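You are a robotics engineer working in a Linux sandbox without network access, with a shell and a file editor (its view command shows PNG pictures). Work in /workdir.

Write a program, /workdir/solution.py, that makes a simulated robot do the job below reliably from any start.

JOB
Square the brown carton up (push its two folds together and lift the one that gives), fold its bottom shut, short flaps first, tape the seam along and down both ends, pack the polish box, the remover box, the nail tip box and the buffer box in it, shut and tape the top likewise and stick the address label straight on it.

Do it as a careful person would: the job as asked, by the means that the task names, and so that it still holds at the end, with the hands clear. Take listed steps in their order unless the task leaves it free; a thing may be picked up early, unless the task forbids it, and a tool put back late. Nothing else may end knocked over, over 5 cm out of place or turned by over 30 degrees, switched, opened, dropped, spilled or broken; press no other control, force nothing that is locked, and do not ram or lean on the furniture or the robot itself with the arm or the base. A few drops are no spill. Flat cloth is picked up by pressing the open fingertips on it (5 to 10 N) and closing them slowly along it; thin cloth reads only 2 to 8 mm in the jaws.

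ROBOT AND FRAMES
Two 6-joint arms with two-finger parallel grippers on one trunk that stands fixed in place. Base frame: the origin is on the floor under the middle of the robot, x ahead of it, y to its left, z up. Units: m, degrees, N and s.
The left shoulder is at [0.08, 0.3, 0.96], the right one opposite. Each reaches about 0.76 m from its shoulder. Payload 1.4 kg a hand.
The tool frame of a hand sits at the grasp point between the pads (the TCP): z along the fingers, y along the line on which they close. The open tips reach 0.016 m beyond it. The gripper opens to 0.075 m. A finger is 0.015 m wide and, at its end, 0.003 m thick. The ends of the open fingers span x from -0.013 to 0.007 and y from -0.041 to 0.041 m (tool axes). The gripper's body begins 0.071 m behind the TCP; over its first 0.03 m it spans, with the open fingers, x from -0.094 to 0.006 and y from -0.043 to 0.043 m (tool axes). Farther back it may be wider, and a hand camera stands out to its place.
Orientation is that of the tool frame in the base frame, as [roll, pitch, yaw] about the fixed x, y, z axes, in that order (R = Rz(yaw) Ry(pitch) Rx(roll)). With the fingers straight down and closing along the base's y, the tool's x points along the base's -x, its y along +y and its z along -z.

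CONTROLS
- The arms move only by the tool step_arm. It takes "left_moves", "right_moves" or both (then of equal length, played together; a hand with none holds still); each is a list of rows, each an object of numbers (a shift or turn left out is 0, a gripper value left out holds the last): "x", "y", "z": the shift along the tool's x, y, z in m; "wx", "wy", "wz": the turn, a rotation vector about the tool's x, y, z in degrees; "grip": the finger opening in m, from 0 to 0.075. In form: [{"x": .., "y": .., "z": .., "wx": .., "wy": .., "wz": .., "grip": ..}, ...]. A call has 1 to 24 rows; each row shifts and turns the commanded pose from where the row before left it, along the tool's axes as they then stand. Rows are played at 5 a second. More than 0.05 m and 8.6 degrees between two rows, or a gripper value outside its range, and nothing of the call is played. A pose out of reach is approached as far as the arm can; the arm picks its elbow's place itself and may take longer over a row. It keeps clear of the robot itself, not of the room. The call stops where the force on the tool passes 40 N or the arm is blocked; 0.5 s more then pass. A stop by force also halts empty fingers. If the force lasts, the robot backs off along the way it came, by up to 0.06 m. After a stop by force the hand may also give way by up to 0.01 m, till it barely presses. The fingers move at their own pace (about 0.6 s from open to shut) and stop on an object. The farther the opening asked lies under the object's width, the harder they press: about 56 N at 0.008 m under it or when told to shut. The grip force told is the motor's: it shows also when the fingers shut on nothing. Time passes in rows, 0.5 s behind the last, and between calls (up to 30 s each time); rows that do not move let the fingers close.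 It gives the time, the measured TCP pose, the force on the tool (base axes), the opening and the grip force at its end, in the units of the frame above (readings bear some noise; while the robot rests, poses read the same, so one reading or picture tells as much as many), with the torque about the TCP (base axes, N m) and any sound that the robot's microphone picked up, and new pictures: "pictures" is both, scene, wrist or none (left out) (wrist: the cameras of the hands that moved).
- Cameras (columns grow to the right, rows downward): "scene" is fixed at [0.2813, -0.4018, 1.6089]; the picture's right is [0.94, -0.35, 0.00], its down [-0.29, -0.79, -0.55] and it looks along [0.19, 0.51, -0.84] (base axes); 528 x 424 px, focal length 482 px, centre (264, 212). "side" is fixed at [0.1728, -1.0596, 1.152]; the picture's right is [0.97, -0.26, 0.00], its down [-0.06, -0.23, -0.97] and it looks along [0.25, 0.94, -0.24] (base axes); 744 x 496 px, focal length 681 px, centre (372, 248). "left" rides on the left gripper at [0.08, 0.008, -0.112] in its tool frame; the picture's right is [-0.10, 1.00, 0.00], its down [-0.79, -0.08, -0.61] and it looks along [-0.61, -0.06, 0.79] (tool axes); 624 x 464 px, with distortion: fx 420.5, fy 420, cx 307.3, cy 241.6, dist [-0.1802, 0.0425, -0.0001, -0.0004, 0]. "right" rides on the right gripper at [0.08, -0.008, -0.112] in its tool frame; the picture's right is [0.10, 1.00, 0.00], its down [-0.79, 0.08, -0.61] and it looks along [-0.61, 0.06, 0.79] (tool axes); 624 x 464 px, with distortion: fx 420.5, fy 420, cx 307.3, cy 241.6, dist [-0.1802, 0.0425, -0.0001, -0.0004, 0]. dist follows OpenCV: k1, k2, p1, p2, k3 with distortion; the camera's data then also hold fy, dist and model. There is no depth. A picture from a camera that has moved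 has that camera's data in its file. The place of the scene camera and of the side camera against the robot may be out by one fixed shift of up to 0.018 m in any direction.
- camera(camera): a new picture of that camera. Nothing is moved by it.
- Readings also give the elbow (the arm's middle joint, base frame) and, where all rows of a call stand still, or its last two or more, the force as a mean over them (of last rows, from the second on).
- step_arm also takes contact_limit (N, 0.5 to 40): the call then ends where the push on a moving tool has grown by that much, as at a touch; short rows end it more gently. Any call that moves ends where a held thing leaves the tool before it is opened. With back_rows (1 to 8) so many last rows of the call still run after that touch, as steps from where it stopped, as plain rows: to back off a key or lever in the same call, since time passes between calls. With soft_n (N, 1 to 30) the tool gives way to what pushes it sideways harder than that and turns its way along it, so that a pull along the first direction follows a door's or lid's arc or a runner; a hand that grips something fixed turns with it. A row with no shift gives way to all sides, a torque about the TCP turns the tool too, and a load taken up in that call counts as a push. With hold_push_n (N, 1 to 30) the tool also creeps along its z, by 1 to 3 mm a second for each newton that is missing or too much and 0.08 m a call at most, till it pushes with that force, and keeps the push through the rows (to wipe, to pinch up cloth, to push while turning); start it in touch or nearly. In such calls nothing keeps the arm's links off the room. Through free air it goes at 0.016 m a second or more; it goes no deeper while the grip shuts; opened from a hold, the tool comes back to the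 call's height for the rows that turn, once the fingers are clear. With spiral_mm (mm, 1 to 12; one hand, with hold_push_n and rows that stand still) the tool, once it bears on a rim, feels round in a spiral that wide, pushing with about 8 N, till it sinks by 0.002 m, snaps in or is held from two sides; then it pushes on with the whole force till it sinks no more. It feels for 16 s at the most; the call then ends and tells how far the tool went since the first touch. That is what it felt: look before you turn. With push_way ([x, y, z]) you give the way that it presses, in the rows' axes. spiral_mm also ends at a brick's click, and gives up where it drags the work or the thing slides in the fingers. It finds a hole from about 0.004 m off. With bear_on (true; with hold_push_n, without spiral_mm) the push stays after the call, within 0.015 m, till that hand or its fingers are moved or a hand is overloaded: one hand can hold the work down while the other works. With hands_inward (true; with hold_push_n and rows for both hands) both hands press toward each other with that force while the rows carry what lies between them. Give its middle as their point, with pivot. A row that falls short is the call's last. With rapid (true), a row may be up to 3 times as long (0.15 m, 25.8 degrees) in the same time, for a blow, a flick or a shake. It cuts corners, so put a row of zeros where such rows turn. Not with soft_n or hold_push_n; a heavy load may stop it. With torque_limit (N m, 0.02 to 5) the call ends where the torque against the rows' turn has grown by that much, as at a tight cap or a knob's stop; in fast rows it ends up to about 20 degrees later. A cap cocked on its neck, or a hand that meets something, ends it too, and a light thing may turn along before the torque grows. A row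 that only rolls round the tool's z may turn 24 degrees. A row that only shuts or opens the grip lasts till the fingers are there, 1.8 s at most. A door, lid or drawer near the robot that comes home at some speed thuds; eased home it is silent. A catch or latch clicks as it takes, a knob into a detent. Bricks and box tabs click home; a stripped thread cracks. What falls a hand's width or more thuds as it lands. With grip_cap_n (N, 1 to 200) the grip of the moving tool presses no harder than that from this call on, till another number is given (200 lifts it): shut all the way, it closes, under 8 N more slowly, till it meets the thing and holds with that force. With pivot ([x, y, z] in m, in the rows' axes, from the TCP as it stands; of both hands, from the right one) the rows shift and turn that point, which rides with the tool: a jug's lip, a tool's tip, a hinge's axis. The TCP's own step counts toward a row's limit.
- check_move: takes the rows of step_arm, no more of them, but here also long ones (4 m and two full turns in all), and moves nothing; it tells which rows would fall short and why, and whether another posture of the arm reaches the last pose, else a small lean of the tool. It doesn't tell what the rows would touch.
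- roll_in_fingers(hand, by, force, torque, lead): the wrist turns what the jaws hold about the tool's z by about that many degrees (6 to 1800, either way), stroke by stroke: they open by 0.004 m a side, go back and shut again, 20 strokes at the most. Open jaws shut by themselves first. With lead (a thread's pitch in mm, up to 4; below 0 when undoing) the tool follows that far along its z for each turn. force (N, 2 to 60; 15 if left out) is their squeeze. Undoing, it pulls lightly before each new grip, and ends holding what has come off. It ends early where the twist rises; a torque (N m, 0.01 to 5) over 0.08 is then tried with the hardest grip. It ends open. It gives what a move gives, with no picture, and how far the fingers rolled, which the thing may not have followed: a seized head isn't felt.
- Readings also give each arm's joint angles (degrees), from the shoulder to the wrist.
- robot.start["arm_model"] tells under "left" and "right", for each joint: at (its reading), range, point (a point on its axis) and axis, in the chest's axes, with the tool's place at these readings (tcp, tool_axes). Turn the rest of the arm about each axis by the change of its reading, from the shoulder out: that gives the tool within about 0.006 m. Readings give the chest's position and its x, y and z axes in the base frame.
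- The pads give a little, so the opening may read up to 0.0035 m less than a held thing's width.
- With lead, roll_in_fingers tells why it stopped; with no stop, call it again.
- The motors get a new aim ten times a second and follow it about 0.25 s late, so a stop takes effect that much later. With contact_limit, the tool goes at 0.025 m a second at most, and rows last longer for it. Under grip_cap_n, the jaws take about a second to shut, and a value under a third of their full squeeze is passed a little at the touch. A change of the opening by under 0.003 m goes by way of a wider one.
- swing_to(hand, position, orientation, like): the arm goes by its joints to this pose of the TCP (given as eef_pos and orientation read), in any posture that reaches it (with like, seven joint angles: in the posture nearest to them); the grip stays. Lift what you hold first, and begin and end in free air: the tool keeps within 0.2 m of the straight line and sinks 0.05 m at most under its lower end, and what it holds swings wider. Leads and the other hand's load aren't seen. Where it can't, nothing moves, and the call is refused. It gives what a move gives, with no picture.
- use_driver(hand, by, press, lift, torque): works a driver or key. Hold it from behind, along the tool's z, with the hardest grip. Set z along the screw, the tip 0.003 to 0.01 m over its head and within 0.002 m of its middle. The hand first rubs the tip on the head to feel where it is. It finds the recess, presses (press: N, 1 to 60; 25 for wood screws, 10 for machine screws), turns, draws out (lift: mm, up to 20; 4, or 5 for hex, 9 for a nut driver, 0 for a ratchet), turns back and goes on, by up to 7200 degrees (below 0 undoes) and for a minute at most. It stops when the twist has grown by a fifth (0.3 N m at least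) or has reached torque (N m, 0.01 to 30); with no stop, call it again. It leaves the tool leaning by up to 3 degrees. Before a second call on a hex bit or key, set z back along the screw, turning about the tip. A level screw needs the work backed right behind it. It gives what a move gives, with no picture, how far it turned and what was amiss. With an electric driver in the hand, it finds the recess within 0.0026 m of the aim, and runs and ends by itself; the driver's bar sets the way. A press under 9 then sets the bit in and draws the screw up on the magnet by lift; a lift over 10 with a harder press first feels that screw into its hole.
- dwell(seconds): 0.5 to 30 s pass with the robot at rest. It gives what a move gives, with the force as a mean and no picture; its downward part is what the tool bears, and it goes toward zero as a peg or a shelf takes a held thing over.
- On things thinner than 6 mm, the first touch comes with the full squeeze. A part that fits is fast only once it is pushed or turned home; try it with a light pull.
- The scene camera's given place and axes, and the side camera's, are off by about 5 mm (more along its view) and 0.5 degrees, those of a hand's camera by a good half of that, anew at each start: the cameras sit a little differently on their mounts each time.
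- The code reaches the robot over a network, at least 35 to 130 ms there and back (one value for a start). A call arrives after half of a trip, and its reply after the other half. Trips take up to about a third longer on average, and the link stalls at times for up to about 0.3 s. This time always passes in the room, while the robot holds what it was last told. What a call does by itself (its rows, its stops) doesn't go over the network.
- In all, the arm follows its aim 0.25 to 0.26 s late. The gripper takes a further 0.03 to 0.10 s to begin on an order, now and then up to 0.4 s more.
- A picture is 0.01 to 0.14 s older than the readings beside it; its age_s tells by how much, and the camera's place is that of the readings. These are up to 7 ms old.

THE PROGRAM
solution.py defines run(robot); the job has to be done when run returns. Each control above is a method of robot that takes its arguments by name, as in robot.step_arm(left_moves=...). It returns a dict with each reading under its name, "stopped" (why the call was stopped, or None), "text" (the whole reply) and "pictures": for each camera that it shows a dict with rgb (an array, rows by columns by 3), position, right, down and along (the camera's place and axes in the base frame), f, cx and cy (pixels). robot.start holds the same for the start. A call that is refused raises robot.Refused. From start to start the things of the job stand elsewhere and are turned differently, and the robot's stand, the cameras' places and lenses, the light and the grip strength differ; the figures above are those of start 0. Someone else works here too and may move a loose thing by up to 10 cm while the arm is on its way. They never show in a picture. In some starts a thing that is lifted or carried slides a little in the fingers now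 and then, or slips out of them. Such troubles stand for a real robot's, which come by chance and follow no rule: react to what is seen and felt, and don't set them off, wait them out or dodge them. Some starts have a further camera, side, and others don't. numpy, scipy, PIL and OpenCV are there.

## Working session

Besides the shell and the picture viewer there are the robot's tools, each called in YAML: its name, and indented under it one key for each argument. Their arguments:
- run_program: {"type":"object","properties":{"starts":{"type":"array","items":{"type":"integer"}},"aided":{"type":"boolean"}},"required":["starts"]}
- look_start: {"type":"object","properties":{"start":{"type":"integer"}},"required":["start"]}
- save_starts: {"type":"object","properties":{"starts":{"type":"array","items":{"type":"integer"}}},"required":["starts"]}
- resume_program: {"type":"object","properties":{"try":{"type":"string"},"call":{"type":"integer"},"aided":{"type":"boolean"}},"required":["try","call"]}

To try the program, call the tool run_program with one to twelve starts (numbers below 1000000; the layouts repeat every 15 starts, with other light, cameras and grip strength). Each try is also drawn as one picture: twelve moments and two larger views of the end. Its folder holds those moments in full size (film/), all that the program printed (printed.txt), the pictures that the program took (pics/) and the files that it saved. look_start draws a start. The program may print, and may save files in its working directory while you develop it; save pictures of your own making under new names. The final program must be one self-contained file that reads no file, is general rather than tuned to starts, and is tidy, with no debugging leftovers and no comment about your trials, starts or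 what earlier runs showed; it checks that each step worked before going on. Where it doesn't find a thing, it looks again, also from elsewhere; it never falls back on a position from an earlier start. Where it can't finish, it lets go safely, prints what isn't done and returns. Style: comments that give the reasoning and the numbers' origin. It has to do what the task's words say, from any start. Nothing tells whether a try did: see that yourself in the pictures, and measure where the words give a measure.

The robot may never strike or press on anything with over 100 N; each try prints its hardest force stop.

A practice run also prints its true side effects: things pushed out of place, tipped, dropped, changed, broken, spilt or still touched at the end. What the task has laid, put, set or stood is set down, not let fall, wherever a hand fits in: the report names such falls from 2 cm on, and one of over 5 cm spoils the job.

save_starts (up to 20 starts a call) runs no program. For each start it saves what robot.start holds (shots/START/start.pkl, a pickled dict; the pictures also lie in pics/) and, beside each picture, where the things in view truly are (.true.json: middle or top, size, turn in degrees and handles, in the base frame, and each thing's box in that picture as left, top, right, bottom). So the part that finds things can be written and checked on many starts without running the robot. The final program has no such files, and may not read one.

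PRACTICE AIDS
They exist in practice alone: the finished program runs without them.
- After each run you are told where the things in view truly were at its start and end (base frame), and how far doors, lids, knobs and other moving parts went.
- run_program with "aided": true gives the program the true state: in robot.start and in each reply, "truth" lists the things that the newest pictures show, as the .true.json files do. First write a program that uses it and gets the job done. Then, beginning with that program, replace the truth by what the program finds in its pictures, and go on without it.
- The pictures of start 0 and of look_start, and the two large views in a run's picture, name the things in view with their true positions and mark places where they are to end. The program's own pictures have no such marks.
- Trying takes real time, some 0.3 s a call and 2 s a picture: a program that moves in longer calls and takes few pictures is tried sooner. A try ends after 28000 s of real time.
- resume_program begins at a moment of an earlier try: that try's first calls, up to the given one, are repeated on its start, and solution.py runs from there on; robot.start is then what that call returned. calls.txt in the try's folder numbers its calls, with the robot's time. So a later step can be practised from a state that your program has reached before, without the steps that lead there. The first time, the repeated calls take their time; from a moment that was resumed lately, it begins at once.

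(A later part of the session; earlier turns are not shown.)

run_program:
  starts: [31,32,37,42,39,41,43,33,44,30,35,36]
  aided: true

```text
start 31: the program ran to its end; ended at 1393 s after 663 calls; force stops 0; side effects: none; picture: runs/080_start31/film.png
truly, at the start (base frame, m): brown carton middle [0.499, -0.104, 0.742], turned -88.0 degrees; polish box middle [0.562, 0.319, 0.763], turned 178.0 degrees; brown carton inside top [0.457, -0.106, 0.818], turned -88.0 degrees; remover box middle [0.559, 0.236, 0.765], turned 178.0 degrees; nail tip box middle [0.439, 0.323, 0.757], turned 178.0 degrees; buffer box middle [0.436, 0.24, 0.759], turned 178.0 degrees; address label middle [0.481, 0.129, 0.821], turned 178.0 degrees; brown carton left bottom flap middle [0.416, -0.077, 0.748], turned to 0.0 degrees (shut 90.0, open 0.0); brown carton front bottom flap middle [0.413, -0.107, 0.742], turned to 0.0 degrees (shut 90.0, open 0.0); label feeder middle [0.48, 0.091, 0.783], turned 178.0 degrees; brown carton back bottom flap middle [0.418, -0.257, 0.751], turned to 0.0 degrees (shut 90.0, open 0.0); brown carton left wall middle [0.498, -0.074, 0.748], turned to 2.0 degrees (shut 90.0, open 0.0); brown carton right bottom flap middle [0.423, -0.287, 0.744], turned to -0.0 degrees (shut 90.0, open 0.0); green work board middle [0.503, 0.196, 0.743], turned 178.0 degrees; brown carton back wall middle [0.504, -0.254, 0.751], turned to 178.0 degrees (shut 90.0, open 0.0); brown carton right wall middle [0.506, -0.284, 0.744], turned to 2.0 degrees (shut 90.0, open 0.0)
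truly, at the end (base frame, m): brown carton middle [0.54, -0.242, 0.79], turned -99.0 degrees; brown carton inside top [0.464, -0.23, 0.748], turned -99.0 degrees; address label middle [0.433, -0.183, 0.84], turned 174.0 degrees; brown carton right top flap middle [0.452, -0.301, 0.834], turned to 89.8 degrees (shut 90.0, open 0.0); brown carton back top flap middle [0.425, -0.23, 0.838], turned to 90.1 degrees (shut 90.0, open 0.0); brown carton front top flap middle [0.503, -0.236, 0.838], turned to 90.1 degrees (shut 90.0, open 0.0); brown carton right wall middle [0.448, -0.339, 0.79], turned to 87.7 degrees (shut 90.0, open 0.0); brown carton back wall middle [0.388, -0.224, 0.79], turned to 92.3 degrees (shut 90.0, open 0.0); brown carton left top flap middle [0.476, -0.166, 0.834], turned to 89.8 degrees (shut 90.0, open 0.0); brown carton back bottom flap middle [0.425, -0.23, 0.742], turned to 90.0 degrees (shut 90.0, open 0.0); red tape gun middle [0.532, -0.46, 0.775], turned 5.0 degrees; brown carton left wall middle [0.48, -0.128, 0.79], turned to 87.7 degrees (shut 90.0, open 0.0); green work board middle [0.503, 0.196, 0.743], turned 178.0 degrees; brown work board middle [0.556, -0.457, 0.743], turned -84.0 degrees; label feeder middle [0.48, 0.09, 0.783], turned 178.0 degrees
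truly, parts that move: brown carton left bottom flap turns from 90 (shut) to 0 (open) degrees: 0 at the start, -3.4 to 97.6 on the way, 89.7 at the end; brown carton front bottom flap turns from 90 (shut) to 0 (open) degrees: 0 at the start, -2.5 to 90.3 on the way, 90 at the end; brown carton back bottom flap turns from 90 (shut) to 0 (open) degrees: 0 at the start, -1.2 to 90.3 on the way, 90 at the end; brown carton left wall turns from 90 (shut) to 0 (open) degrees: 2 at the start, 2 to 135 on the way, 87.7 at the end; brown carton right bottom flap turns from 90 (shut) to 0 (open) degrees: -0 at the start, -2.9 to 95.4 on the way, 89.7 at the end; brown carton back wall turns from 90 (shut) to 0 (open) degrees: 178 at the start, 45 to 178 on the way, 92.3 at the end; brown carton right wall turns from 90 (shut) to 0 (open) degrees: 2 at the start, 2 to 135 on the way, 87.7 at the end; brown carton back top flap turns from 90 (shut) to 0 (open) degrees: 0 at the start, -1.7 to 90.3 on the way, 90.1 at the end
C[ 0.464 -0.233  0.79 ] y-9 p-90 r0 w88 bB90 bT90 fT90 lT90 rT90

start 32: the program ran to its end; ended at 1213 s after 562 calls; force stops 0; side effects: none; picture: runs/080_start32/film.png
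truly, at the start (base frame, m): brown carton middle [0.525, -0.09, 0.742], turned -90.0 degrees; polish box middle [0.627, 0.389, 0.763], turned -178.0 degrees; brown carton inside top [0.482, -0.09, 0.818], turned -90.0 degrees; remover box middle [0.63, 0.306, 0.765], turned -178.0 degrees; nail tip box middle [0.504, 0.384, 0.757], turned -178.0 degrees; buffer box middle [0.507, 0.301, 0.759], turned -178.0 degrees; address label middle [0.56, 0.193, 0.821], turned -178.0 degrees; brown carton left bottom flap middle [0.442, -0.06, 0.748], turned to 0.0 degrees (shut 90.0, open 0.0); brown carton front bottom flap middle [0.438, -0.09, 0.742], turned to 0.0 degrees (shut 90.0, open 0.0); brown carton back bottom flap middle [0.438, -0.24, 0.751], turned to 0.0 degrees (shut 90.0, open 0.0); brown carton left wall middle [0.525, -0.06, 0.748], turned to 2.0 degrees (shut 90.0, open 0.0); label feeder middle [0.561, 0.155, 0.783], turned -178.0 degrees; brown carton right bottom flap middle [0.442, -0.27, 0.744], turned to -0.0 degrees (shut 90.0, open 0.0); brown carton back wall middle [0.525, -0.24, 0.751], turned to 178.0 degrees (shut 90.0, open 0.0); brown carton right wall middle [0.525, -0.27, 0.744], turned to 2.0 degrees (shut 90.0, open 0.0); green work board middle [0.577, 0.262, 0.743], turned -178.0 degrees
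truly, at the end (base frame, m): brown carton middle [0.533, -0.106, 0.79], turned -120.0 degrees; address label middle [0.444, -0.034, 0.84], turned 150.0 degrees; brown carton right top flap middle [0.429, -0.13, 0.834], turned to 89.7 degrees (shut 90.0, open 0.0); brown carton right wall middle [0.411, -0.164, 0.79], turned to 87.5 degrees (shut 90.0, open 0.0); red tape gun middle [0.519, -0.459, 0.775], turned 0.0 degrees; brown carton front top flap middle [0.499, -0.088, 0.838], turned to 90.0 degrees (shut 90.0, open 0.0); brown carton back top flap middle [0.429, -0.055, 0.838], turned to 90.0 degrees (shut 90.0, open 0.0); brown work board middle [0.551, -0.46, 0.743], turned -90.0 degrees
truly, parts that move: brown carton left bottom flap turns from 90 (shut) to 0 (open) degrees: 0 at the start, -4 to 97.2 on the way, 89.7 at the end; brown carton front bottom flap turns from 90 (shut) to 0 (open) degrees: 0 at the start, -2.6 to 90.3 on the way, 90 at the end; brown carton back bottom flap turns from 90 (shut) to 0 (open) degrees: 0 at the start, -1 to 90.3 on the way, 90 at the end; brown carton left wall turns from 90 (shut) to 0 (open) degrees: 2 at the start, 2 to 135.1 on the way, 87.5 at the end; brown carton right bottom flap turns from 90 (shut) to 0 (open) degrees: -0 at the start, -1.9 to 96.9 on the way, 89.7 at the end; brown carton back wall turns from 90 (shut) to 0 (open) degrees: 178 at the start, 45 to 178 on the way, 92.5 at the end; brown carton right wall turns from 90 (shut) to 0 (open) degrees: 2 at the start, 2 to 135.1 on the way, 87.5 at the end; brown carton front top flap turns from 90 (shut) to 0 (open) degrees: 0 at the start, -0.8 to 90.3 on the way, 90 at the end
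C[ 0.464 -0.071  0.79 ] y-30 p-90 r0 w88 bT90 fT90 rT90

start 37: the program ran to its end; ended at 1800 s after 857 calls; force stops 1, the hardest at 40 N; side effects: order label is still touched; picture: runs/080_start37/film.png
truly, at the start (base frame, m): brown carton middle [0.502, -0.121, 0.742], turned -67.0 degrees; polish box middle [0.523, 0.099, 0.763], turned 9.0 degrees; brown carton inside top [0.464, -0.137, 0.818], turned -67.0 degrees; remover box middle [0.51, 0.181, 0.765], turned 9.0 degrees; nail tip box middle [0.645, 0.119, 0.757], turned 9.0 degrees; buffer box middle [0.632, 0.201, 0.759], turned 9.0 degrees; address label middle [0.567, 0.302, 0.821], turned 9.0 degrees; brown carton left bottom flap middle [0.415, -0.125, 0.748], turned to 0.0 degrees (shut 90.0, open 0.0); brown carton front bottom flap middle [0.423, -0.154, 0.742], turned to 0.0 degrees (shut 90.0, open 0.0); brown carton left wall middle [0.491, -0.093, 0.748], turned to 2.0 degrees (shut 90.0, open 0.0); green work board middle [0.558, 0.232, 0.743], turned 9.0 degrees; label feeder middle [0.561, 0.339, 0.783], turned 9.0 degrees; brown carton back bottom flap middle [0.481, -0.292, 0.751], turned to 0.0 degrees (shut 90.0, open 0.0); brown carton left top flap middle [0.567, -0.061, 0.748], turned to 0.0 degrees (shut 90.0, open 0.0); brown carton right bottom flap middle [0.496, -0.319, 0.744], turned to -0.0 degrees (shut 90.0, open 0.0); brown carton front top flap middle [0.582, -0.087, 0.742], turned to 0.0 degrees (shut 90.0, open 0.0)
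truly, at the end (base frame, m): brown carton middle [0.518, -0.065, 0.79], turned -50.0 degrees; address label middle [0.375, 0.344, 1.07], turned 10.0 degrees; brown carton back top flap middle [0.434, -0.144, 0.838], turned to 90.1 degrees (shut 90.0, open 0.0); brown carton left top flap middle [0.418, -0.063, 0.834], turned to 89.8 degrees (shut 90.0, open 0.0); brown carton front top flap middle [0.489, -0.09, 0.838], turned to 90.1 degrees (shut 90.0, open 0.0); brown carton back wall middle [0.404, -0.168, 0.79], turned to 92.3 degrees (shut 90.0, open 0.0); brown carton right top flap middle [0.504, -0.17, 0.834], turned to 89.8 degrees (shut 90.0, open 0.0); brown carton left wall middle [0.393, -0.035, 0.79], turned to 87.7 degrees (shut 90.0, open 0.0); brown carton right wall middle [0.53, -0.199, 0.79], turned to 87.7 degrees (shut 90.0, open 0.0); label feeder middle [0.561, 0.339, 0.783], turned 9.0 degrees; red tape gun middle [0.5, -0.471, 0.775], turned -10.0 degrees; green work board middle [0.558, 0.232, 0.743], turned 9.0 degrees
truly, parts that move: brown carton left bottom flap turns from 90 (shut) to 0 (open) degrees: 0 at the start, -2.5 to 95 on the way, 89.7 at the end; brown carton front bottom flap turns from 90 (shut) to 0 (open) degrees: 0 at the start, -0.8 to 90.3 on the way, 90 at the end; brown carton left wall turns from 90 (shut) to 0 (open) degrees: 2 at the start, 2 to 135 on the way, 87.7 at the end; brown carton back bottom flap turns from 90 (shut) to 0 (open) degrees: 0 at the start, -1.3 to 90.3 on the way, 90 at the end; brown carton left top flap turns from 90 (shut) to 0 (open) degrees: 0 at the start, -1.2 to 92.1 on the way, 89.8 at the end; brown carton right bottom flap turns from 90 (shut) to 0 (open) degrees: -0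 at the start, -6.4 to 96 on the way, 89.7 at the end; brown carton front top flap turns from 90 (shut) to 0 (open) degrees: 0 at the start, 0 to 90.3 on the way, 90.1 at the end; brown carton back wall turns from 90 (shut) to 0 (open) degrees: 178 at the start, 45 to 178 on the way, 92.3 at the end
FAILED stick_label Trouble('the label is not seen straight on the carton')
C[ 0.461 -0.117  0.79 ] y40 p-90 r-0 w88 bT90 fT90 lT90 rT90

start 42: the program ran to its end; ended at 1185 s after 561 calls; force stops 0; side effects: none; picture: runs/080_start42/film.png
truly, at the start (base frame, m): brown carton middle [0.471, -0.102, 0.742], turned -112.0 degrees; polish box middle [0.333, 0.25, 0.763], turned -94.0 degrees; brown carton inside top [0.432, -0.087, 0.818], turned -112.0 degrees; remover box middle [0.416, 0.244, 0.765], turned -94.0 degrees; nail tip box middle [0.324, 0.128, 0.757], turned -94.0 degrees; buffer box middle [0.407, 0.122, 0.759], turned -94.0 degrees; address label middle [0.52, 0.162, 0.821], turned -94.0 degrees; brown carton back bottom flap middle [0.335, -0.21, 0.751], turned to 0.0 degrees (shut 90.0, open 0.0); brown carton right bottom flap middle [0.328, -0.239, 0.744], turned to -0.0 degrees (shut 90.0, open 0.0); brown carton front bottom flap middle [0.391, -0.07, 0.742], turned to 0.0 degrees (shut 90.0, open 0.0); brown carton left bottom flap middle [0.405, -0.044, 0.748], turned to 0.0 degrees (shut 90.0, open 0.0); brown carton back wall middle [0.416, -0.241, 0.751], turned to 178.0 degrees (shut 90.0, open 0.0); brown carton right wall middle [0.405, -0.27, 0.744], turned to 2.0 degrees (shut 90.0, open 0.0); brown carton left wall middle [0.482, -0.074, 0.748], turned to 2.0 degrees (shut 90.0, open 0.0); brown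 carton back top flap middle [0.496, -0.273, 0.751], turned to 0.0 degrees (shut 90.0, open 0.0); green work board middle [0.454, 0.187, 0.743], turned -94.0 degrees
truly, at the end (base frame, m): brown carton middle [0.468, -0.177, 0.79], turned -118.0 degrees; address label middle [0.353, 0.348, 1.064], turned 10.0 degrees; brown carton back top flap middle [0.363, -0.129, 0.838], turned to 90.0 degrees (shut 90.0, open 0.0); brown carton right top flap middle [0.365, -0.204, 0.834], turned to 89.7 degrees (shut 90.0, open 0.0); brown carton front top flap middle [0.434, -0.16, 0.838], turned to 89.9 degrees (shut 90.0, open 0.0); brown carton left top flap middle [0.432, -0.084, 0.834], turned to 89.7 degrees (shut 90.0, open 0.0); brown carton back wall middle [0.329, -0.111, 0.79], turned to 92.4 degrees (shut 90.0, open 0.0); brown carton right wall middle [0.348, -0.239, 0.79], turned to 87.6 degrees (shut 90.0, open 0.0); brown carton left wall middle [0.448, -0.05, 0.79], turned to 87.6 degrees (shut 90.0, open 0.0); green work board middle [0.454, 0.187, 0.743], turned -94.0 degrees; label feeder middle [0.558, 0.159, 0.783], turned -94.0 degrees; leaflet middle [0.732, -0.18, 0.873], turned -90.0 degrees; red tape gun middle [0.432, -0.479, 0.775], turned -2.0 degrees; brown work board middle [0.442, -0.482, 0.743], turned -91.0 degrees
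truly, parts that move: brown carton back bottom flap turns from 90 (shut) to 0 (open) degrees: 0 at the start, -1.9 to 90.3 on the way, 90 at the end; brown carton right bottom flap turns from 90 (shut) to 0 (open) degrees: -0 at the start, -9.6 to 101 on the way, 89.7 at the end; brown carton front bottom flap turns from 90 (shut) to 0 (open) degrees: 0 at the start, -0.5 to 90.3 on the way, 90 at the end; brown carton left bottom flap turns from 90 (shut) to 0 (open) degrees: 0 at the start, -4.1 to 95.6 on the way, 89.7 at the end; brown carton back wall turns from 90 (shut) to 0 (open) degrees: 178 at the start, 45 to 178 on the way, 92.4 at the end; brown carton right wall turns from 90 (shut) to 0 (open) degrees: 2 at the start, 2 to 135 on the way, 87.6 at the end; brown carton left wall turns from 90 (shut) to 0 (open) degrees: 2 at the start, 2 to 135 on the way, 87.6 at the end; brown carton back top flap turns from 90 (shut) to 0 (open) degrees: 0 at the start, -3.5 to 90.3 on the way, 90 at the end
FAILED stick_label Trouble('the label is not seen straight on the carton')
C[ 0.398 -0.144  0.79 ] y-28 p-90 r-0 w88 bT90 fT90 lT90 rT90

start 39: the program ran to its end; ended at 1173 s after 563 calls; force stops 0; side effects: none; picture: runs/080_start39/film.png
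truly, at the start (base frame, m): brown carton middle [0.441, -0.099, 0.742], turned -98.0 degrees; polish box middle [0.509, 0.089, 0.763], turned 28.0 degrees; brown carton inside top [0.399, -0.092, 0.818], turned -98.0 degrees; remover box middle [0.469, 0.162, 0.765], turned 28.0 degrees; nail tip box middle [0.617, 0.147, 0.757], turned 28.0 degrees; buffer box middle [0.578, 0.22, 0.759], turned 28.0 degrees; address label middle [0.483, 0.295, 0.821], turned 28.0 degrees; brown carton left bottom flap middle [0.364, -0.057, 0.748], turned to 0.0 degrees (shut 90.0, open 0.0); brown carton front bottom flap middle [0.355, -0.086, 0.742], turned to 0.0 degrees (shut 90.0, open 0.0); brown carton back bottom flap middle [0.333, -0.234, 0.751], turned to 0.0 degrees (shut 90.0, open 0.0); brown carton left wall middle [0.445, -0.069, 0.748], turned to 2.0 degrees (shut 90.0, open 0.0); brown carton right bottom flap middle [0.333, -0.264, 0.744], turned to -0.0 degrees (shut 90.0, open 0.0); label feeder middle [0.465, 0.328, 0.783], turned 28.0 degrees; brown carton back wall middle [0.419, -0.247, 0.751], turned to 178.0 degrees (shut 90.0, open 0.0); green work board middle [0.498, 0.225, 0.743], turned 28.0 degrees; brown carton right wall middle [0.414, -0.277, 0.744], turned to 2.0 degrees (shut 90.0, open 0.0)
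truly, at the end (base frame, m): brown carton middle [0.578, -0.217, 0.79], turned -133.0 degrees; brown carton inside top [0.522, -0.165, 0.748], turned -133.0 degrees; address label middle [0.484, -0.151, 0.84], turned -44.0 degrees; brown carton right top flap middle [0.472, -0.216, 0.834], turned to 89.7 degrees (shut 90.0, open 0.0); label feeder middle [0.465, 0.328, 0.783], turned 28.0 degrees; brown carton right wall middle [0.447, -0.245, 0.79], turned to 87.6 degrees (shut 90.0, open 0.0); brown carton back top flap middle [0.49, -0.143, 0.838], turned to 90.0 degrees (shut 90.0, open 0.0); brown carton front top flap middle [0.55, -0.191, 0.838], turned to 89.5 degrees (shut 90.0, open 0.0); red tape gun middle [0.481, -0.453, 0.775], turned 7.0 degrees; brown work board middle [0.503, -0.449, 0.743], turned -87.0 degrees; green work board middle [0.498, 0.225, 0.743], turned 28.0 degrees; brown carton back wall middle [0.462, -0.117, 0.79], turned to 92.4 degrees (shut 90.0, open 0.0); brown carton left top flap middle [0.568, -0.118, 0.834], turned to 89.7 degrees (shut 90.0, open 0.0)
truly, parts that move: brown carton left bottom flap turns from 90 (shut) to 0 (open) degrees: 0 at the start, -2.6 to 96.1 on the way, 89.8 at the end; brown carton front bottom flap turns from 90 (shut) to 0 (open) degrees: 0 at the start, -1.5 to 90.3 on the way, 90 at the end; brown carton back bottom flap turns from 90 (shut) to 0 (open) degrees: 0 at the start, -1.5 to 90.3 on the way, 90 at the end; brown carton left wall turns from 90 (shut) to 0 (open) degrees: 2 at the start, 2 to 135 on the way, 87.6 at the end; brown carton right bottom flap turns from 90 (shut) to 0 (open) degrees: -0 at the start, -9.5 to 99.1 on the way, 89.7 at the end; brown carton back wall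 turns from 90 (shut) to 0 (open) degrees: 178 at the start, 45 to 178 on the way, 92.4 at the end; brown carton right wall turns from 90 (shut) to 0 (open) degrees: 2 at the start, 2 to 135 on the way, 87.6 at the end; brown carton right top flap turns from 90 (shut) to 0 (open) degrees: -0 at the start, -2.1 to 96.3 on the way, 89.7 at the end
C[ 0.52  -0.167  0.79 ] y-43 p-90 r-0 w88 bT90 fT90 lT90 rT90

start 41: the program ran to its end; ended at 908 s after 469 calls; force stops 2, the hardest at 43 N; side effects: none; picture: runs/080_start41/film.png
truly, at the start (base frame, m): brown carton middle [0.425, -0.09, 0.742], turned -90.0 degrees; polish box middle [0.626, 0.177, 0.763], turned 88.0 degrees; brown carton inside top [0.382, -0.09, 0.818], turned -90.0 degrees; remover box middle [0.543, 0.179, 0.765], turned 89.0 degrees; nail tip box middle [0.629, 0.3, 0.757], turned 89.0 degrees; buffer box middle [0.546, 0.302, 0.759], turned 88.0 degrees; address label middle [0.435, 0.257, 0.821], turned 89.0 degrees; label feeder middle [0.397, 0.258, 0.783], turned 88.0 degrees; brown carton left bottom flap middle [0.342, -0.06, 0.748], turned to 0.0 degrees (shut 90.0, open 0.0); brown carton front bottom flap middle [0.338, -0.09, 0.742], turned to 0.0 degrees (shut 90.0, open 0.0); brown carton left wall middle [0.425, -0.06, 0.748], turned to 2.0 degrees (shut 90.0, open 0.0); brown carton back bottom flap middle [0.338, -0.24, 0.751], turned to 0.0 degrees (shut 90.0, open 0.0); brown carton back wall middle [0.425, -0.24, 0.751], turned to 178.0 degrees (shut 90.0, open 0.0); brown carton right bottom flap middle [0.342, -0.27, 0.744], turned to -0.0 degrees (shut 90.0, open 0.0); green work board middle [0.502, 0.235, 0.743], turned 88.0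 degrees; brown carton left top flap middle [0.507, -0.06, 0.748], turned to 0.0 degrees (shut 90.0, open 0.0)
truly, at the end (base frame, m): brown carton middle [0.41, -0.192, 0.79], turned -89.0 degrees; polish box middle [0.312, -0.158, 0.764], turned -179.0 degrees; brown carton inside top [0.334, -0.194, 0.748], turned -89.0 degrees; remover box middle [0.542, 0.179, 0.765], turned 88.0 degrees; nail tip box middle [0.629, 0.3, 0.757], turned 88.0 degrees; buffer box middle [0.546, 0.302, 0.759], turned 88.0 degrees; address label middle [0.434, 0.257, 0.821], turned 89.0 degrees; brown carton back top flap middle [0.256, -0.197, 0.876], turned to -1.0 degrees (shut 90.0, open 0.0); brown carton right top flap middle [0.336, -0.302, 0.873], turned to -1.4 degrees (shut 90.0, open 0.0); brown carton back wall middle [0.257, -0.197, 0.79], turned to 90.3 degrees (shut 90.0, open 0.0); brown carton front top flap middle [0.409, -0.192, 0.877], turned to 1.5 degrees (shut 90.0, open 0.0); brown carton left top flap middle [0.331, -0.088, 0.873], turned to 1.1 degrees (shut 90.0, open 0.0); brown carton right wall middle [0.336, -0.301, 0.79], turned to 89.7 degrees (shut 90.0, open 0.0); label feeder middle [0.396, 0.258, 0.783], turned 89.0 degrees; brown carton back bottom flap middle [0.295, -0.196, 0.742], turned to 89.9 degrees (shut 90.0, open 0.0); brown carton right bottom flap middle [0.335, -0.263, 0.746], turned to 89.8 degrees (shut 90.0, open 0.0)
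truly, parts that move: brown carton left bottom flap turns from 90 (shut) to 0 (open) degrees: 0 at the start, -4.4 to 98.9 on the way, 89.8 at the end; brown carton front bottom flap turns from 90 (shut) to 0 (open) degrees: 0 at the start, -1.5 to 90.3 on the way, 90.1 at the end; brown carton left wall turns from 90 (shut) to 0 (open) degrees: 2 at the start, 2 to 135 on the way, 89.7 at the end; brown carton back bottom flap turns from 90 (shut) to 0 (open) degrees: 0 at the start, -1.5 to 90.3 on the way, 89.9 at the end; brown carton back wall turns from 90 (shut) to 0 (open) degrees: 178 at the start, 45 to 178 on the way, 90.3 at the end; brown carton right bottom flap turns from 90 (shut) to 0 (open) degrees: -0 at the start, -2.5 to 99.5 on the way, 89.8 at the end; brown carton left top flap turns from 90 (shut) to 0 (open) degrees: 0 at the start, 0 to 1.1 on the way, 1.1 at the end; brown carton right wall turns from 90 (shut) to 0 (open) degrees: 2 at the start, 2 to 135 on the way, 89.7 at the end
FAILED pack Trouble('the remover box is not in the carton')
C[ 0.333 -0.194  0.79 ] y1 p-90 r-0 w90 bB90 rB90 bT-1 fT2 lT1 rT-1

start 43: the program ran to its end; ended at 1335 s after 650 calls; force stops 0; side effects: none; picture: runs/080_start43/film.png
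truly, at the start (base frame, m): brown carton middle [0.424, -0.13, 0.742], turned -104.0 degrees; polish box middle [0.322, 0.22, 0.763], turned -88.0 degrees; brown carton inside top [0.383, -0.12, 0.819], turned -104.0 degrees; remover box middle [0.405, 0.223, 0.765], turned -88.0 degrees; nail tip box middle [0.326, 0.098, 0.757], turned -88.0 degrees; buffer box middle [0.409, 0.1, 0.759], turned -88.0 degrees; address label middle [0.518, 0.152, 0.821], turned -88.0 degrees; brown carton front bottom flap middle [0.341, -0.109, 0.742], turned to 0.1 degrees (shut 90.0, open 0.0); brown carton left bottom flap middle [0.352, -0.081, 0.748], turned to 0.0 degrees (shut 90.0, open 0.0); brown carton back bottom flap middle [0.304, -0.254, 0.751], turned to 0.0 degrees (shut 90.0, open 0.0); brown carton left wall middle [0.432, -0.101, 0.748], turned to 2.0 degrees (shut 90.0, open 0.0); brown carton right bottom flap middle [0.3, -0.284, 0.744], turned to -0.0 degrees (shut 90.0, open 0.0); brown carton back wall middle [0.388, -0.275, 0.751], turned to 178.0 degrees (shut 90.0, open 0.0); brown carton right wall middle [0.38, -0.305, 0.745], turned to 2.0 degrees (shut 90.0, open 0.0); green work board middle [0.449, 0.17, 0.743], turned -88.0 degrees; brown carton left top flap middle [0.512, -0.121, 0.748], turned to 0.0 degrees (shut 90.0, open 0.0)
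truly, at the end (base frame, m): brown carton middle [0.451, -0.182, 0.79], turned -112.0 degrees; address label middle [0.362, -0.097, 0.84], turned 157.0 degrees; brown carton right top flap middle [0.353, -0.217, 0.834], turned to 89.7 degrees (shut 90.0, open 0.0); brown carton front top flap middle [0.416, -0.167, 0.838], turned to 89.8 degrees (shut 90.0, open 0.0); brown carton right wall middle [0.339, -0.253, 0.79], turned to 88.8 degrees (shut 90.0, open 0.0); brown carton back top flap middle [0.343, -0.141, 0.838], turned to 90.0 degrees (shut 90.0, open 0.0); red tape gun middle [0.416, -0.478, 0.775], turned 2.0 degrees; brown carton left top flap middle [0.406, -0.091, 0.834], turned to 89.7 degrees (shut 90.0, open 0.0); brown carton back wall middle [0.308, -0.126, 0.79], turned to 91.2 degrees (shut 90.0, open 0.0); brown work board middle [0.445, -0.482, 0.743], turned -87.0 degrees; green work board middle [0.449, 0.17, 0.743], turned -88.0 degrees
truly, parts that move: brown carton front bottom flap turns from 90 (shut) to 0 (open) degrees: 0.1 at the start, 0.1 to 90.3 on the way, 90 at the end; brown carton left bottom flap turns from 90 (shut) to 0 (open) degrees: 0 at the start, -4.5 to 95.8 on the way, 89.7 at the end; brown carton back bottom flap turns from 90 (shut) to 0 (open) degrees: 0 at the start, -0.7 to 90.3 on the way, 89.9 at the end; brown carton left wall turns from 90 (shut) to 0 (open) degrees: 2 at the start, 2 to 135 on the way, 88.8 at the end; brown carton right bottom flap turns from 90 (shut) to 0 (open) degrees: -0 at the start, -10.6 to 98.9 on the way, 89.7 at the end; brown carton back wall turns from 90 (shut) to 0 (open) degrees: 178 at the start, 45 to 178 on the way, 91.2 at the end; brown carton right wall turns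 from 90 (shut) to 0 (open) degrees: 2 at the start, 2 to 135 on the way, 88.8 at the end; brown carton left top flap turns from 90 (shut) to 0 (open) degrees: 0 at the start, -1.9 to 95.1 on the way, 89.7 at the end
C[ 0.38  -0.154  0.79 ] y-22 p-90 r-0 w89 bT90 fT90 lT90 rT90

start 33: the program ran to its end; ended at 1200 s after 556 calls; force stops 0; side effects: none; picture: runs/080_start33/film.png
truly, at the start (base frame, m): brown carton middle [0.328, -0.053, 0.742], turned -78.0 degrees; polish box middle [0.563, 0.154, 0.763], turned 85.0 degrees; brown carton inside top [0.287, -0.062, 0.818], turned -78.0 degrees; remover box middle [0.48, 0.161, 0.765], turned 85.0 degrees; nail tip box middle [0.573, 0.277, 0.757], turned 85.0 degrees; buffer box middle [0.49, 0.283, 0.759], turned 85.0 degrees; address label middle [0.377, 0.245, 0.821], turned 85.0 degrees; label feeder middle [0.339, 0.248, 0.783], turned 85.0 degrees; brown carton left bottom flap middle [0.241, -0.041, 0.748], turned to 0.0 degrees (shut 90.0, open 0.0); brown carton left wall middle [0.322, -0.023, 0.748], turned to 2.0 degrees (shut 90.0, open 0.0); brown carton front bottom flap middle [0.244, -0.071, 0.742], turned to 0.0 degrees (shut 90.0, open 0.0); green work board middle [0.443, 0.219, 0.743], turned 85.0 degrees; brown carton left top flap middle [0.402, -0.006, 0.748], turned to 0.0 degrees (shut 90.0, open 0.0); brown carton front top flap middle [0.413, -0.035, 0.742], turned to 0.0 degrees (shut 90.0, open 0.0); brown carton back bottom flap middle [0.276, -0.218, 0.751], turned to 0.0 degrees (shut 90.0, open 0.0); brown carton back wall middle [0.36, -0.199, 0.751], turned to 178.0 degrees (shut 90.0, open 0.0)
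truly, at the end (base frame, m): brown carton middle [0.41, -0.161, 0.79], turned -38.0 degrees; brown carton inside top [0.362, -0.222, 0.748], turned -38.0 degrees; address label middle [0.342, -0.255, 0.84], turned 50.0 degrees; brown carton back top flap middle [0.342, -0.255, 0.838], turned to 90.1 degrees (shut 90.0, open 0.0); brown carton right top flap middle [0.417, -0.267, 0.834], turned to 89.8 degrees (shut 90.0, open 0.0); brown carton front top flap middle [0.386, -0.191, 0.838], turned to 90.1 degrees (shut 90.0, open 0.0); brown carton left top flap middle [0.311, -0.18, 0.834], turned to 89.8 degrees (shut 90.0, open 0.0); brown carton back wall middle [0.319, -0.285, 0.79], turned to 92.1 degrees (shut 90.0, open 0.0); brown carton right wall middle [0.448, -0.289, 0.79], turned to 87.9 degrees (shut 90.0, open 0.0); label feeder middle [0.339, 0.248, 0.783], turned 85.0 degrees; red tape gun middle [0.317, -0.453, 0.775], turned 1.0 degrees; brown carton left wall middle [0.28, -0.157, 0.79], turned to 87.9 degrees (shut 90.0, open 0.0); brown work board middle [0.337, -0.45, 0.743], turned -88.0 degrees; brown carton back bottom flap middle [0.342, -0.255, 0.742], turned to 90.0 degrees (shut 90.0, open 0.0); green work board middle [0.443, 0.219, 0.743], turned 85.0 degrees; leaflet middle [0.636, -0.243, 0.873], turned -90.0 degrees
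truly, parts that move: brown carton left bottom flap turns from 90 (shut) to 0 (open) degrees: 0 at the start, -2.8 to 96.9 on the way, 89.7 at the end; brown carton left wall turns from 90 (shut) to 0 (open) degrees: 2 at the start, 2 to 135 on the way, 87.9 at the end; brown carton front bottom flap turns from 90 (shut) to 0 (open) degrees: 0 at the start, -1.5 to 90.3 on the way, 90 at the end; brown carton left top flap turns from 90 (shut) to 0 (open) degrees: 0 at the start, -0.5 to 93.5 on the way, 89.8 at the end; brown carton front top flap turns from 90 (shut) to 0 (open) degrees: 0 at the start, -0.8 to 90.3 on the way, 90.1 at the end; brown carton back bottom flap turns from 90 (shut) to 0 (open) degrees: 0 at the start, -1.3 to 90.3 on the way, 90 at the end; brown carton back wall turns from 90 (shut) to 0 (open) degrees: 178 at the start, 45 to 178 on the way, 92.1 at the end; brown carton right bottom flap turns from 90 (shut) to 0 (open) degrees: -0 at the start, -6.6 to 94.5 on the way, 89.7 at the end
C[ 0.364 -0.223  0.79 ] y52 p-90 r-0 w88 bB90 rB90 bT90 fT90 lT90 rT90

start 44: the program ran to its end; ended at 1202 s after 573 calls; force stops 0; side effects: none; picture: runs/080_start44/film.png
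truly, at the start (base frame, m): brown carton middle [0.509, -0.017, 0.742], turned -106.0 degrees; polish box middle [0.437, 0.236, 0.763], turned -16.0 degrees; brown carton inside top [0.469, -0.005, 0.818], turned -106.0 degrees; remover box middle [0.46, 0.316, 0.765], turned -16.0 degrees; nail tip box middle [0.556, 0.202, 0.757], turned -16.0 degrees; buffer box middle [0.579, 0.282, 0.759], turned -16.0 degrees; address label middle [0.563, 0.401, 0.821], turned -16.0 degrees; brown carton back bottom flap middle [0.385, -0.137, 0.751], turned to 0.0 degrees (shut 90.0, open 0.0); brown carton front bottom flap middle [0.426, 0.007, 0.742], turned to 0.0 degrees (shut 90.0, open 0.0); brown carton left bottom flap middle [0.438, 0.035, 0.748], turned to 0.0 degrees (shut 90.0, open 0.0); brown carton right bottom flap middle [0.38, -0.167, 0.744], turned to -0.0 degrees (shut 90.0, open 0.0); green work board middle [0.525, 0.341, 0.743], turned -16.0 degrees; label feeder middle [0.573, 0.438, 0.783], turned -16.0 degrees; brown carton back wall middle [0.468, -0.161, 0.751], turned to 178.0 degrees (shut 90.0, open 0.0); brown carton left wall middle [0.518, 0.012, 0.748], turned to 2.0 degrees (shut 90.0, open 0.0); brown carton right wall middle [0.459, -0.19, 0.744], turned to 2.0 degrees (shut 90.0, open 0.0)
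truly, at the end (base frame, m): brown carton middle [0.535, -0.057, 0.79], turned -73.0 degrees; brown carton inside top [0.462, -0.08, 0.748], turned -73.0 degrees; address label middle [0.417, -0.047, 0.84], turned -163.0 degrees; brown carton right top flap middle [0.482, -0.146, 0.834], turned to 89.7 degrees (shut 90.0, open 0.0); red tape gun middle [0.477, -0.373, 0.775], turned -2.0 degrees; brown carton back top flap middle [0.425, -0.092, 0.838], turned to 90.0 degrees (shut 90.0, open 0.0); brown carton right wall middle [0.493, -0.183, 0.79], turned to 89.6 degrees (shut 90.0, open 0.0); brown work board middle [0.512, -0.38, 0.743], turned -91.0 degrees; brown carton back wall middle [0.388, -0.104, 0.79], turned to 90.4 degrees (shut 90.0, open 0.0); label feeder middle [0.573, 0.438, 0.783], turned -16.0 degrees; green work board middle [0.525, 0.341, 0.743], turned -16.0 degrees; brown carton front top flap middle [0.498, -0.069, 0.838], turned to 90.0 degrees (shut 90.0, open 0.0)
truly, parts that move: brown carton back bottom flap turns from 90 (shut) to 0 (open) degrees: 0 at the start, 0 to 90.3 on the way, 90 at the end; brown carton front bottom flap turns from 90 (shut) to 0 (open) degrees: 0 at the start, -2.4 to 90.3 on the way, 90 at the end; brown carton left bottom flap turns from 90 (shut) to 0 (open) degrees: 0 at the start, -2.3 to 99.6 on the way, 89.7 at the end; brown carton right bottom flap turns from 90 (shut) to 0 (open) degrees: -0 at the start, -6.6 to 99.4 on the way, 89.7 at the end; brown carton back wall turns from 90 (shut) to 0 (open) degrees: 178 at the start, 45 to 178 on the way, 90.4 at the end; brown carton left wall turns from 90 (shut) to 0 (open) degrees: 2 at the start, 2 to 135 on the way, 89.6 at the end; brown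 carton right wall turns from 90 (shut) to 0 (open) degrees: 2 at the start, 2 to 135 on the way, 89.6 at the end; brown carton right top flap turns from 90 (shut) to 0 (open) degrees: -0 at the start, -3.1 to 95.4 on the way, 89.7 at the end
C[ 0.461 -0.081  0.79 ] y17 p-90 r0 w90 bT90 fT90 rT90

start 30: the program ran to its end; ended at 1174 s after 561 calls; force stops 0; side effects: none; picture: runs/080_start30/film.png
truly, at the start (base frame, m): brown carton middle [0.474, 0.01, 0.742], turned -90.0 degrees; polish box middle [0.404, 0.431, 0.763], turned -95.0 degrees; brown carton inside top [0.432, 0.01, 0.818], turned -90.0 degrees; remover box middle [0.486, 0.424, 0.765], turned -95.0 degrees; nail tip box middle [0.394, 0.309, 0.757], turned -95.0 degrees; buffer box middle [0.476, 0.302, 0.759], turned -95.0 degrees; address label middle [0.59, 0.341, 0.821], turned -95.0 degrees; brown carton front bottom flap middle [0.388, 0.01, 0.742], turned to 0.0 degrees (shut 90.0, open 0.0); brown carton left bottom flap middle [0.392, 0.04, 0.748], turned to 0.0 degrees (shut 90.0, open 0.0); brown carton back bottom flap middle [0.388, -0.14, 0.751], turned to 0.0 degrees (shut 90.0, open 0.0); brown carton right bottom flap middle [0.392, -0.17, 0.744], turned to -0.0 degrees (shut 90.0, open 0.0); brown carton left wall middle [0.474, 0.04, 0.748], turned to 2.0 degrees (shut 90.0, open 0.0); brown carton back wall middle [0.475, -0.14, 0.751], turned to 178.0 degrees (shut 90.0, open 0.0); green work board middle [0.524, 0.366, 0.743], turned -95.0 degrees; brown carton right wall middle [0.475, -0.17, 0.744], turned to 2.0 degrees (shut 90.0, open 0.0); brown carton left top flap middle [0.557, 0.04, 0.748], turned to 0.0 degrees (shut 90.0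, open 0.0)
truly, at the end (base frame, m): brown carton middle [0.493, 0.053, 0.79], turned -67.0 degrees; address label middle [0.374, 0.049, 0.84], turned -157.0 degrees; red tape gun middle [0.473, -0.349, 0.775], turned -1.0 degrees; brown carton left top flap middle [0.395, 0.086, 0.834], turned to 89.7 degrees (shut 90.0, open 0.0); brown carton left wall middle [0.38, 0.121, 0.79], turned to 89.7 degrees (shut 90.0, open 0.0); brown work board middle [0.501, -0.36, 0.743], turned -90.0 degrees; green work board middle [0.524, 0.366, 0.743], turned -95.0 degrees; brown carton right top flap middle [0.448, -0.041, 0.834], turned to 89.7 degrees (shut 90.0, open 0.0); brown carton front top flap middle [0.457, 0.038, 0.838], turned to 90.0 degrees (shut 90.0, open 0.0); label feeder middle [0.628, 0.338, 0.783], turned -95.0 degrees; brown carton right wall middle [0.463, -0.076, 0.79], turned to 89.7 degrees (shut 90.0, open 0.0); brown carton back top flap middle [0.386, 0.008, 0.838], turned to 90.0 degrees (shut 90.0, open 0.0)
truly, parts that move: brown carton front bottom flap turns from 90 (shut) to 0 (open) degrees: 0 at the start, -1.9 to 90.3 on the way, 90 at the end; brown carton left bottom flap turns from 90 (shut) to 0 (open) degrees: 0 at the start, -1.9 to 98.2 on the way, 89.7 at the end; brown carton back bottom flap turns from 90 (shut) to 0 (open) degrees: 0 at the start, -0.1 to 90.3 on the way, 90 at the end; brown carton right bottom flap turns from 90 (shut) to 0 (open) degrees: -0 at the start, -4.6 to 98 on the way, 89.7 at the end; brown carton left wall turns from 90 (shut) to 0 (open) degrees: 2 at the start, 2 to 135 on the way, 89.7 at the end; brown carton back wall turns from 90 (shut) to 0 (open) degrees: 178 at the start, 45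 to 178 on the way, 90.3 at the end; brown carton right wall turns from 90 (shut) to 0 (open) degrees: 2 at the start, 2 to 135 on the way, 89.7 at the end; brown carton left top flap turns from 90 (shut) to 0 (open) degrees: 0 at the start, -0.2 to 95.5 on the way, 89.7 at the end
C[0.422 0.023 0.79 ] y23 p-90 r-0 w90 bT90 fT90 lT90 rT90

start 35: the program ran to its end; ended at 1774 s after 826 calls; force stops 0; side effects: none; picture: runs/080_start35/film.png
truly, at the start (base frame, m): polish box middle [0.369, 0.24, 0.763], turned -91.0 degrees; brown carton inside top [0.44, -0.07, 0.818], turned -98.0 degrees; remover box middle [0.452, 0.239, 0.765], turned -91.0 degrees; nail tip box middle [0.366, 0.117, 0.757], turned -91.0 degrees; buffer box middle [0.449, 0.116, 0.759], turned -91.0 degrees; address label middle [0.56, 0.162, 0.821], turned -91.0 degrees; brown carton back bottom flap middle [0.374, -0.212, 0.751], turned to 0.0 degrees (shut 90.0, open 0.0); brown carton front bottom flap middle [0.396, -0.064, 0.742], turned to 0.0 degrees (shut 90.0, open 0.0); brown carton left bottom flap middle [0.405, -0.034, 0.748], turned to 0.0 degrees (shut 90.0, open 0.0); brown carton right bottom flap middle [0.374, -0.242, 0.744], turned to -0.0 degrees (shut 90.0, open 0.0); brown carton back wall middle [0.46, -0.225, 0.751], turned to 178.0 degrees (shut 90.0, open 0.0); brown carton left wall middle [0.486, -0.046, 0.748], turned to 2.0 degrees (shut 90.0, open 0.0); brown carton right wall middle [0.455, -0.255, 0.744], turned to 2.0 degrees (shut 90.0, open 0.0); green work board middle [0.493, 0.183, 0.743], turned -91.0 degrees; brown carton back top flap middle [0.545, -0.237, 0.751], turned to 0.0 degrees (shut 90.0, open 0.0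); brown carton left top flap middle [0.568, -0.059, 0.748], turned to 0.0 degrees (shut 90.0, open 0.0)
truly, at the end (base frame, m): brown carton middle [0.495, -0.144, 0.79], turned -106.0 degrees; address label middle [0.401, -0.068, 0.84], turned 163.0 degrees; brown carton right top flap middle [0.402, -0.191, 0.834], turned to 89.7 degrees (shut 90.0, open 0.0); brown carton right wall middle [0.392, -0.228, 0.79], turned to 88.7 degrees (shut 90.0, open 0.0); brown carton back top flap middle [0.383, -0.116, 0.838], turned to 90.0 degrees (shut 90.0, open 0.0); brown carton front top flap middle [0.459, -0.134, 0.838], turned to 90.0 degrees (shut 90.0, open 0.0); red tape gun middle [0.475, -0.45, 0.775], turned -3.0 degrees; brown carton back wall middle [0.347, -0.106, 0.79], turned to 91.3 degrees (shut 90.0, open 0.0); brown carton left top flap middle [0.44, -0.059, 0.834], turned to 89.7 degrees (shut 90.0, open 0.0); brown work board middle [0.49, -0.464, 0.743], turned -93.0 degrees; green work board middle [0.493, 0.183, 0.743], turned -91.0 degrees; brown carton back bottom flap middle [0.383, -0.116, 0.742], turned to 90.0 degrees (shut 90.0, open 0.0)
truly, parts that move: brown carton back bottom flap turns from 90 (shut) to 0 (open) degrees: 0 at the start, -1.3 to 90.3 on the way, 90 at the end; brown carton front bottom flap turns from 90 (shut) to 0 (open) degrees: 0 at the start, -1.3 to 90.3 on the way, 90 at the end; brown carton left bottom flap turns from 90 (shut) to 0 (open) degrees: 0 at the start, -3.1 to 95.9 on the way, 89.7 at the end; brown carton right bottom flap turns from 90 (shut) to 0 (open) degrees: -0 at the start, -8.4 to 98 on the way, 89.7 at the end; brown carton back wall turns from 90 (shut) to 0 (open) degrees: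 178 at the start, 45 to 178 on the way, 91.3 at the end; brown carton left wall turns from 90 (shut) to 0 (open) degrees: 2 at the start, 2 to 135 on the way, 88.7 at the end; brown carton right wall turns from 90 (shut) to 0 (open) degrees: 2 at the start, 2 to 135 on the way, 88.7 at the end; brown carton back top flap turns from 90 (shut) to 0 (open) degrees: 0 at the start, -3.4 to 90.3 on the way, 90 at the end
C[ 0.421 -0.125  0.79 ] y-16 p-90 r-0 w89 bB90 bT90 fT90 lT90 rT90

start 36: the program ran to its end; ended at 1222 s after 557 calls; force stops 0; side effects: none; picture: runs/080_start36/film.png
truly, at the start (base frame, m): brown carton middle [0.379, -0.102, 0.742], turned -99.0 degrees; polish box middle [0.382, 0.11, 0.763], turned -14.0 degrees; brown carton inside top [0.338, -0.096, 0.818], turned -99.0 degrees; remover box middle [0.402, 0.191, 0.765], turned -14.0 degrees; nail tip box middle [0.502, 0.081, 0.757], turned -14.0 degrees; buffer box middle [0.522, 0.162, 0.759], turned -14.0 degrees; address label middle [0.501, 0.28, 0.821], turned -14.0 degrees; brown carton front bottom flap middle [0.294, -0.088, 0.742], turned to 0.0 degrees (shut 90.0, open 0.0); brown carton left bottom flap middle [0.303, -0.059, 0.748], turned to 0.0 degrees (shut 90.0, open 0.0); brown carton left wall middle [0.384, -0.073, 0.748], turned to 2.0 degrees (shut 90.0, open 0.0); brown carton back bottom flap middle [0.27, -0.236, 0.751], turned to 0.0 degrees (shut 90.0, open 0.0); brown carton back wall middle [0.355, -0.25, 0.751], turned to 178.0 degrees (shut 90.0, open 0.0); brown carton right bottom flap middle [0.269, -0.267, 0.744], turned to -0.0 degrees (shut 90.0, open 0.0); brown carton right wall middle [0.35, -0.28, 0.744], turned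 to 2.0 degrees (shut 90.0, open 0.0); brown carton left top flap middle [0.466, -0.086, 0.748], turned to 0.0 degrees (shut 90.0, open 0.0); brown carton front top flap middle [0.465, -0.117, 0.742], turned to 0.0 degrees (shut 90.0, open 0.0)
truly, at the end (base frame, m): brown carton middle [0.453, -0.164, 0.79], turned -85.0 degrees; brown carton inside top [0.376, -0.17, 0.748], turned -85.0 degrees; address label middle [0.339, -0.126, 0.84], turned -176.0 degrees; brown carton right top flap middle [0.382, -0.239, 0.834], turned to 89.7 degrees (shut 90.0, open 0.0); brown carton back top flap middle [0.338, -0.174, 0.838], turned to 90.1 degrees (shut 90.0, open 0.0); brown carton right wall middle [0.385, -0.277, 0.79], turned to 89.7 degrees (shut 90.0, open 0.0); brown carton front top flap middle [0.415, -0.167, 0.838], turned to 90.0 degrees (shut 90.0, open 0.0); brown carton back wall middle [0.3, -0.177, 0.79], turned to 90.3 degrees (shut 90.0, open 0.0); brown carton left top flap middle [0.371, -0.102, 0.834], turned to 89.7 degrees (shut 90.0, open 0.0); label feeder middle [0.51, 0.317, 0.783], turned -14.0 degrees; red tape gun middle [0.422, -0.495, 0.775], turned -6.0 degrees; brown carton back bottom flap middle [0.338, -0.174, 0.742], turned to 90.0 degrees (shut 90.0, open 0.0); brown work board middle [0.455, -0.498, 0.743], turned -96.0 degrees; brown carton front bottom flap middle [0.415, -0.167, 0.742], turned to 90.0 degrees (shut 90.0, open 0.0); green work board middle [0.466, 0.219, 0.743], turned -14.0 degrees; brown carton left wall middle [0.367, -0.064, 0.79], turned to 89.7 degrees (shut 90.0, open 0.0)
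truly, parts that move: brown carton front bottom flap turns from 90 (shut) to 0 (open) degrees: 0 at the start, -1.3 to 90.3 on the way, 90 at the end; brown carton left bottom flap turns from 90 (shut) to 0 (open) degrees: 0 at the start, -1.3 to 97.8 on the way, 89.7 at the end; brown carton left wall turns from 90 (shut) to 0 (open) degrees: 2 at the start, 2 to 135 on the way, 89.7 at the end; brown carton back bottom flap turns from 90 (shut) to 0 (open) degrees: 0 at the start, -1.6 to 90.3 on the way, 90 at the end; brown carton back wall turns from 90 (shut) to 0 (open) degrees: 178 at the start, 45 to 178 on the way, 90.3 at the end; brown carton right bottom flap turns from 90 (shut) to 0 (open) degrees: -0 at the start, -0.6 to 95.7 on the way, 89.7 at the end; brown carton right wall turns from 90 (shut) to 0 (open) degrees: 2 at the start, 2 to 135 on the way, 89.7 at the end; brown carton left top flap turns from 90 (shut) to 0 (open) degrees: 0 at the start, -3.1 to 94.1 on the way, 89.7 at the end
C[ 0.376 -0.17   0.79 ] y5 p-90 r-0 w90 bB90 fB90 bT90 fT90 lT90 rT90
```

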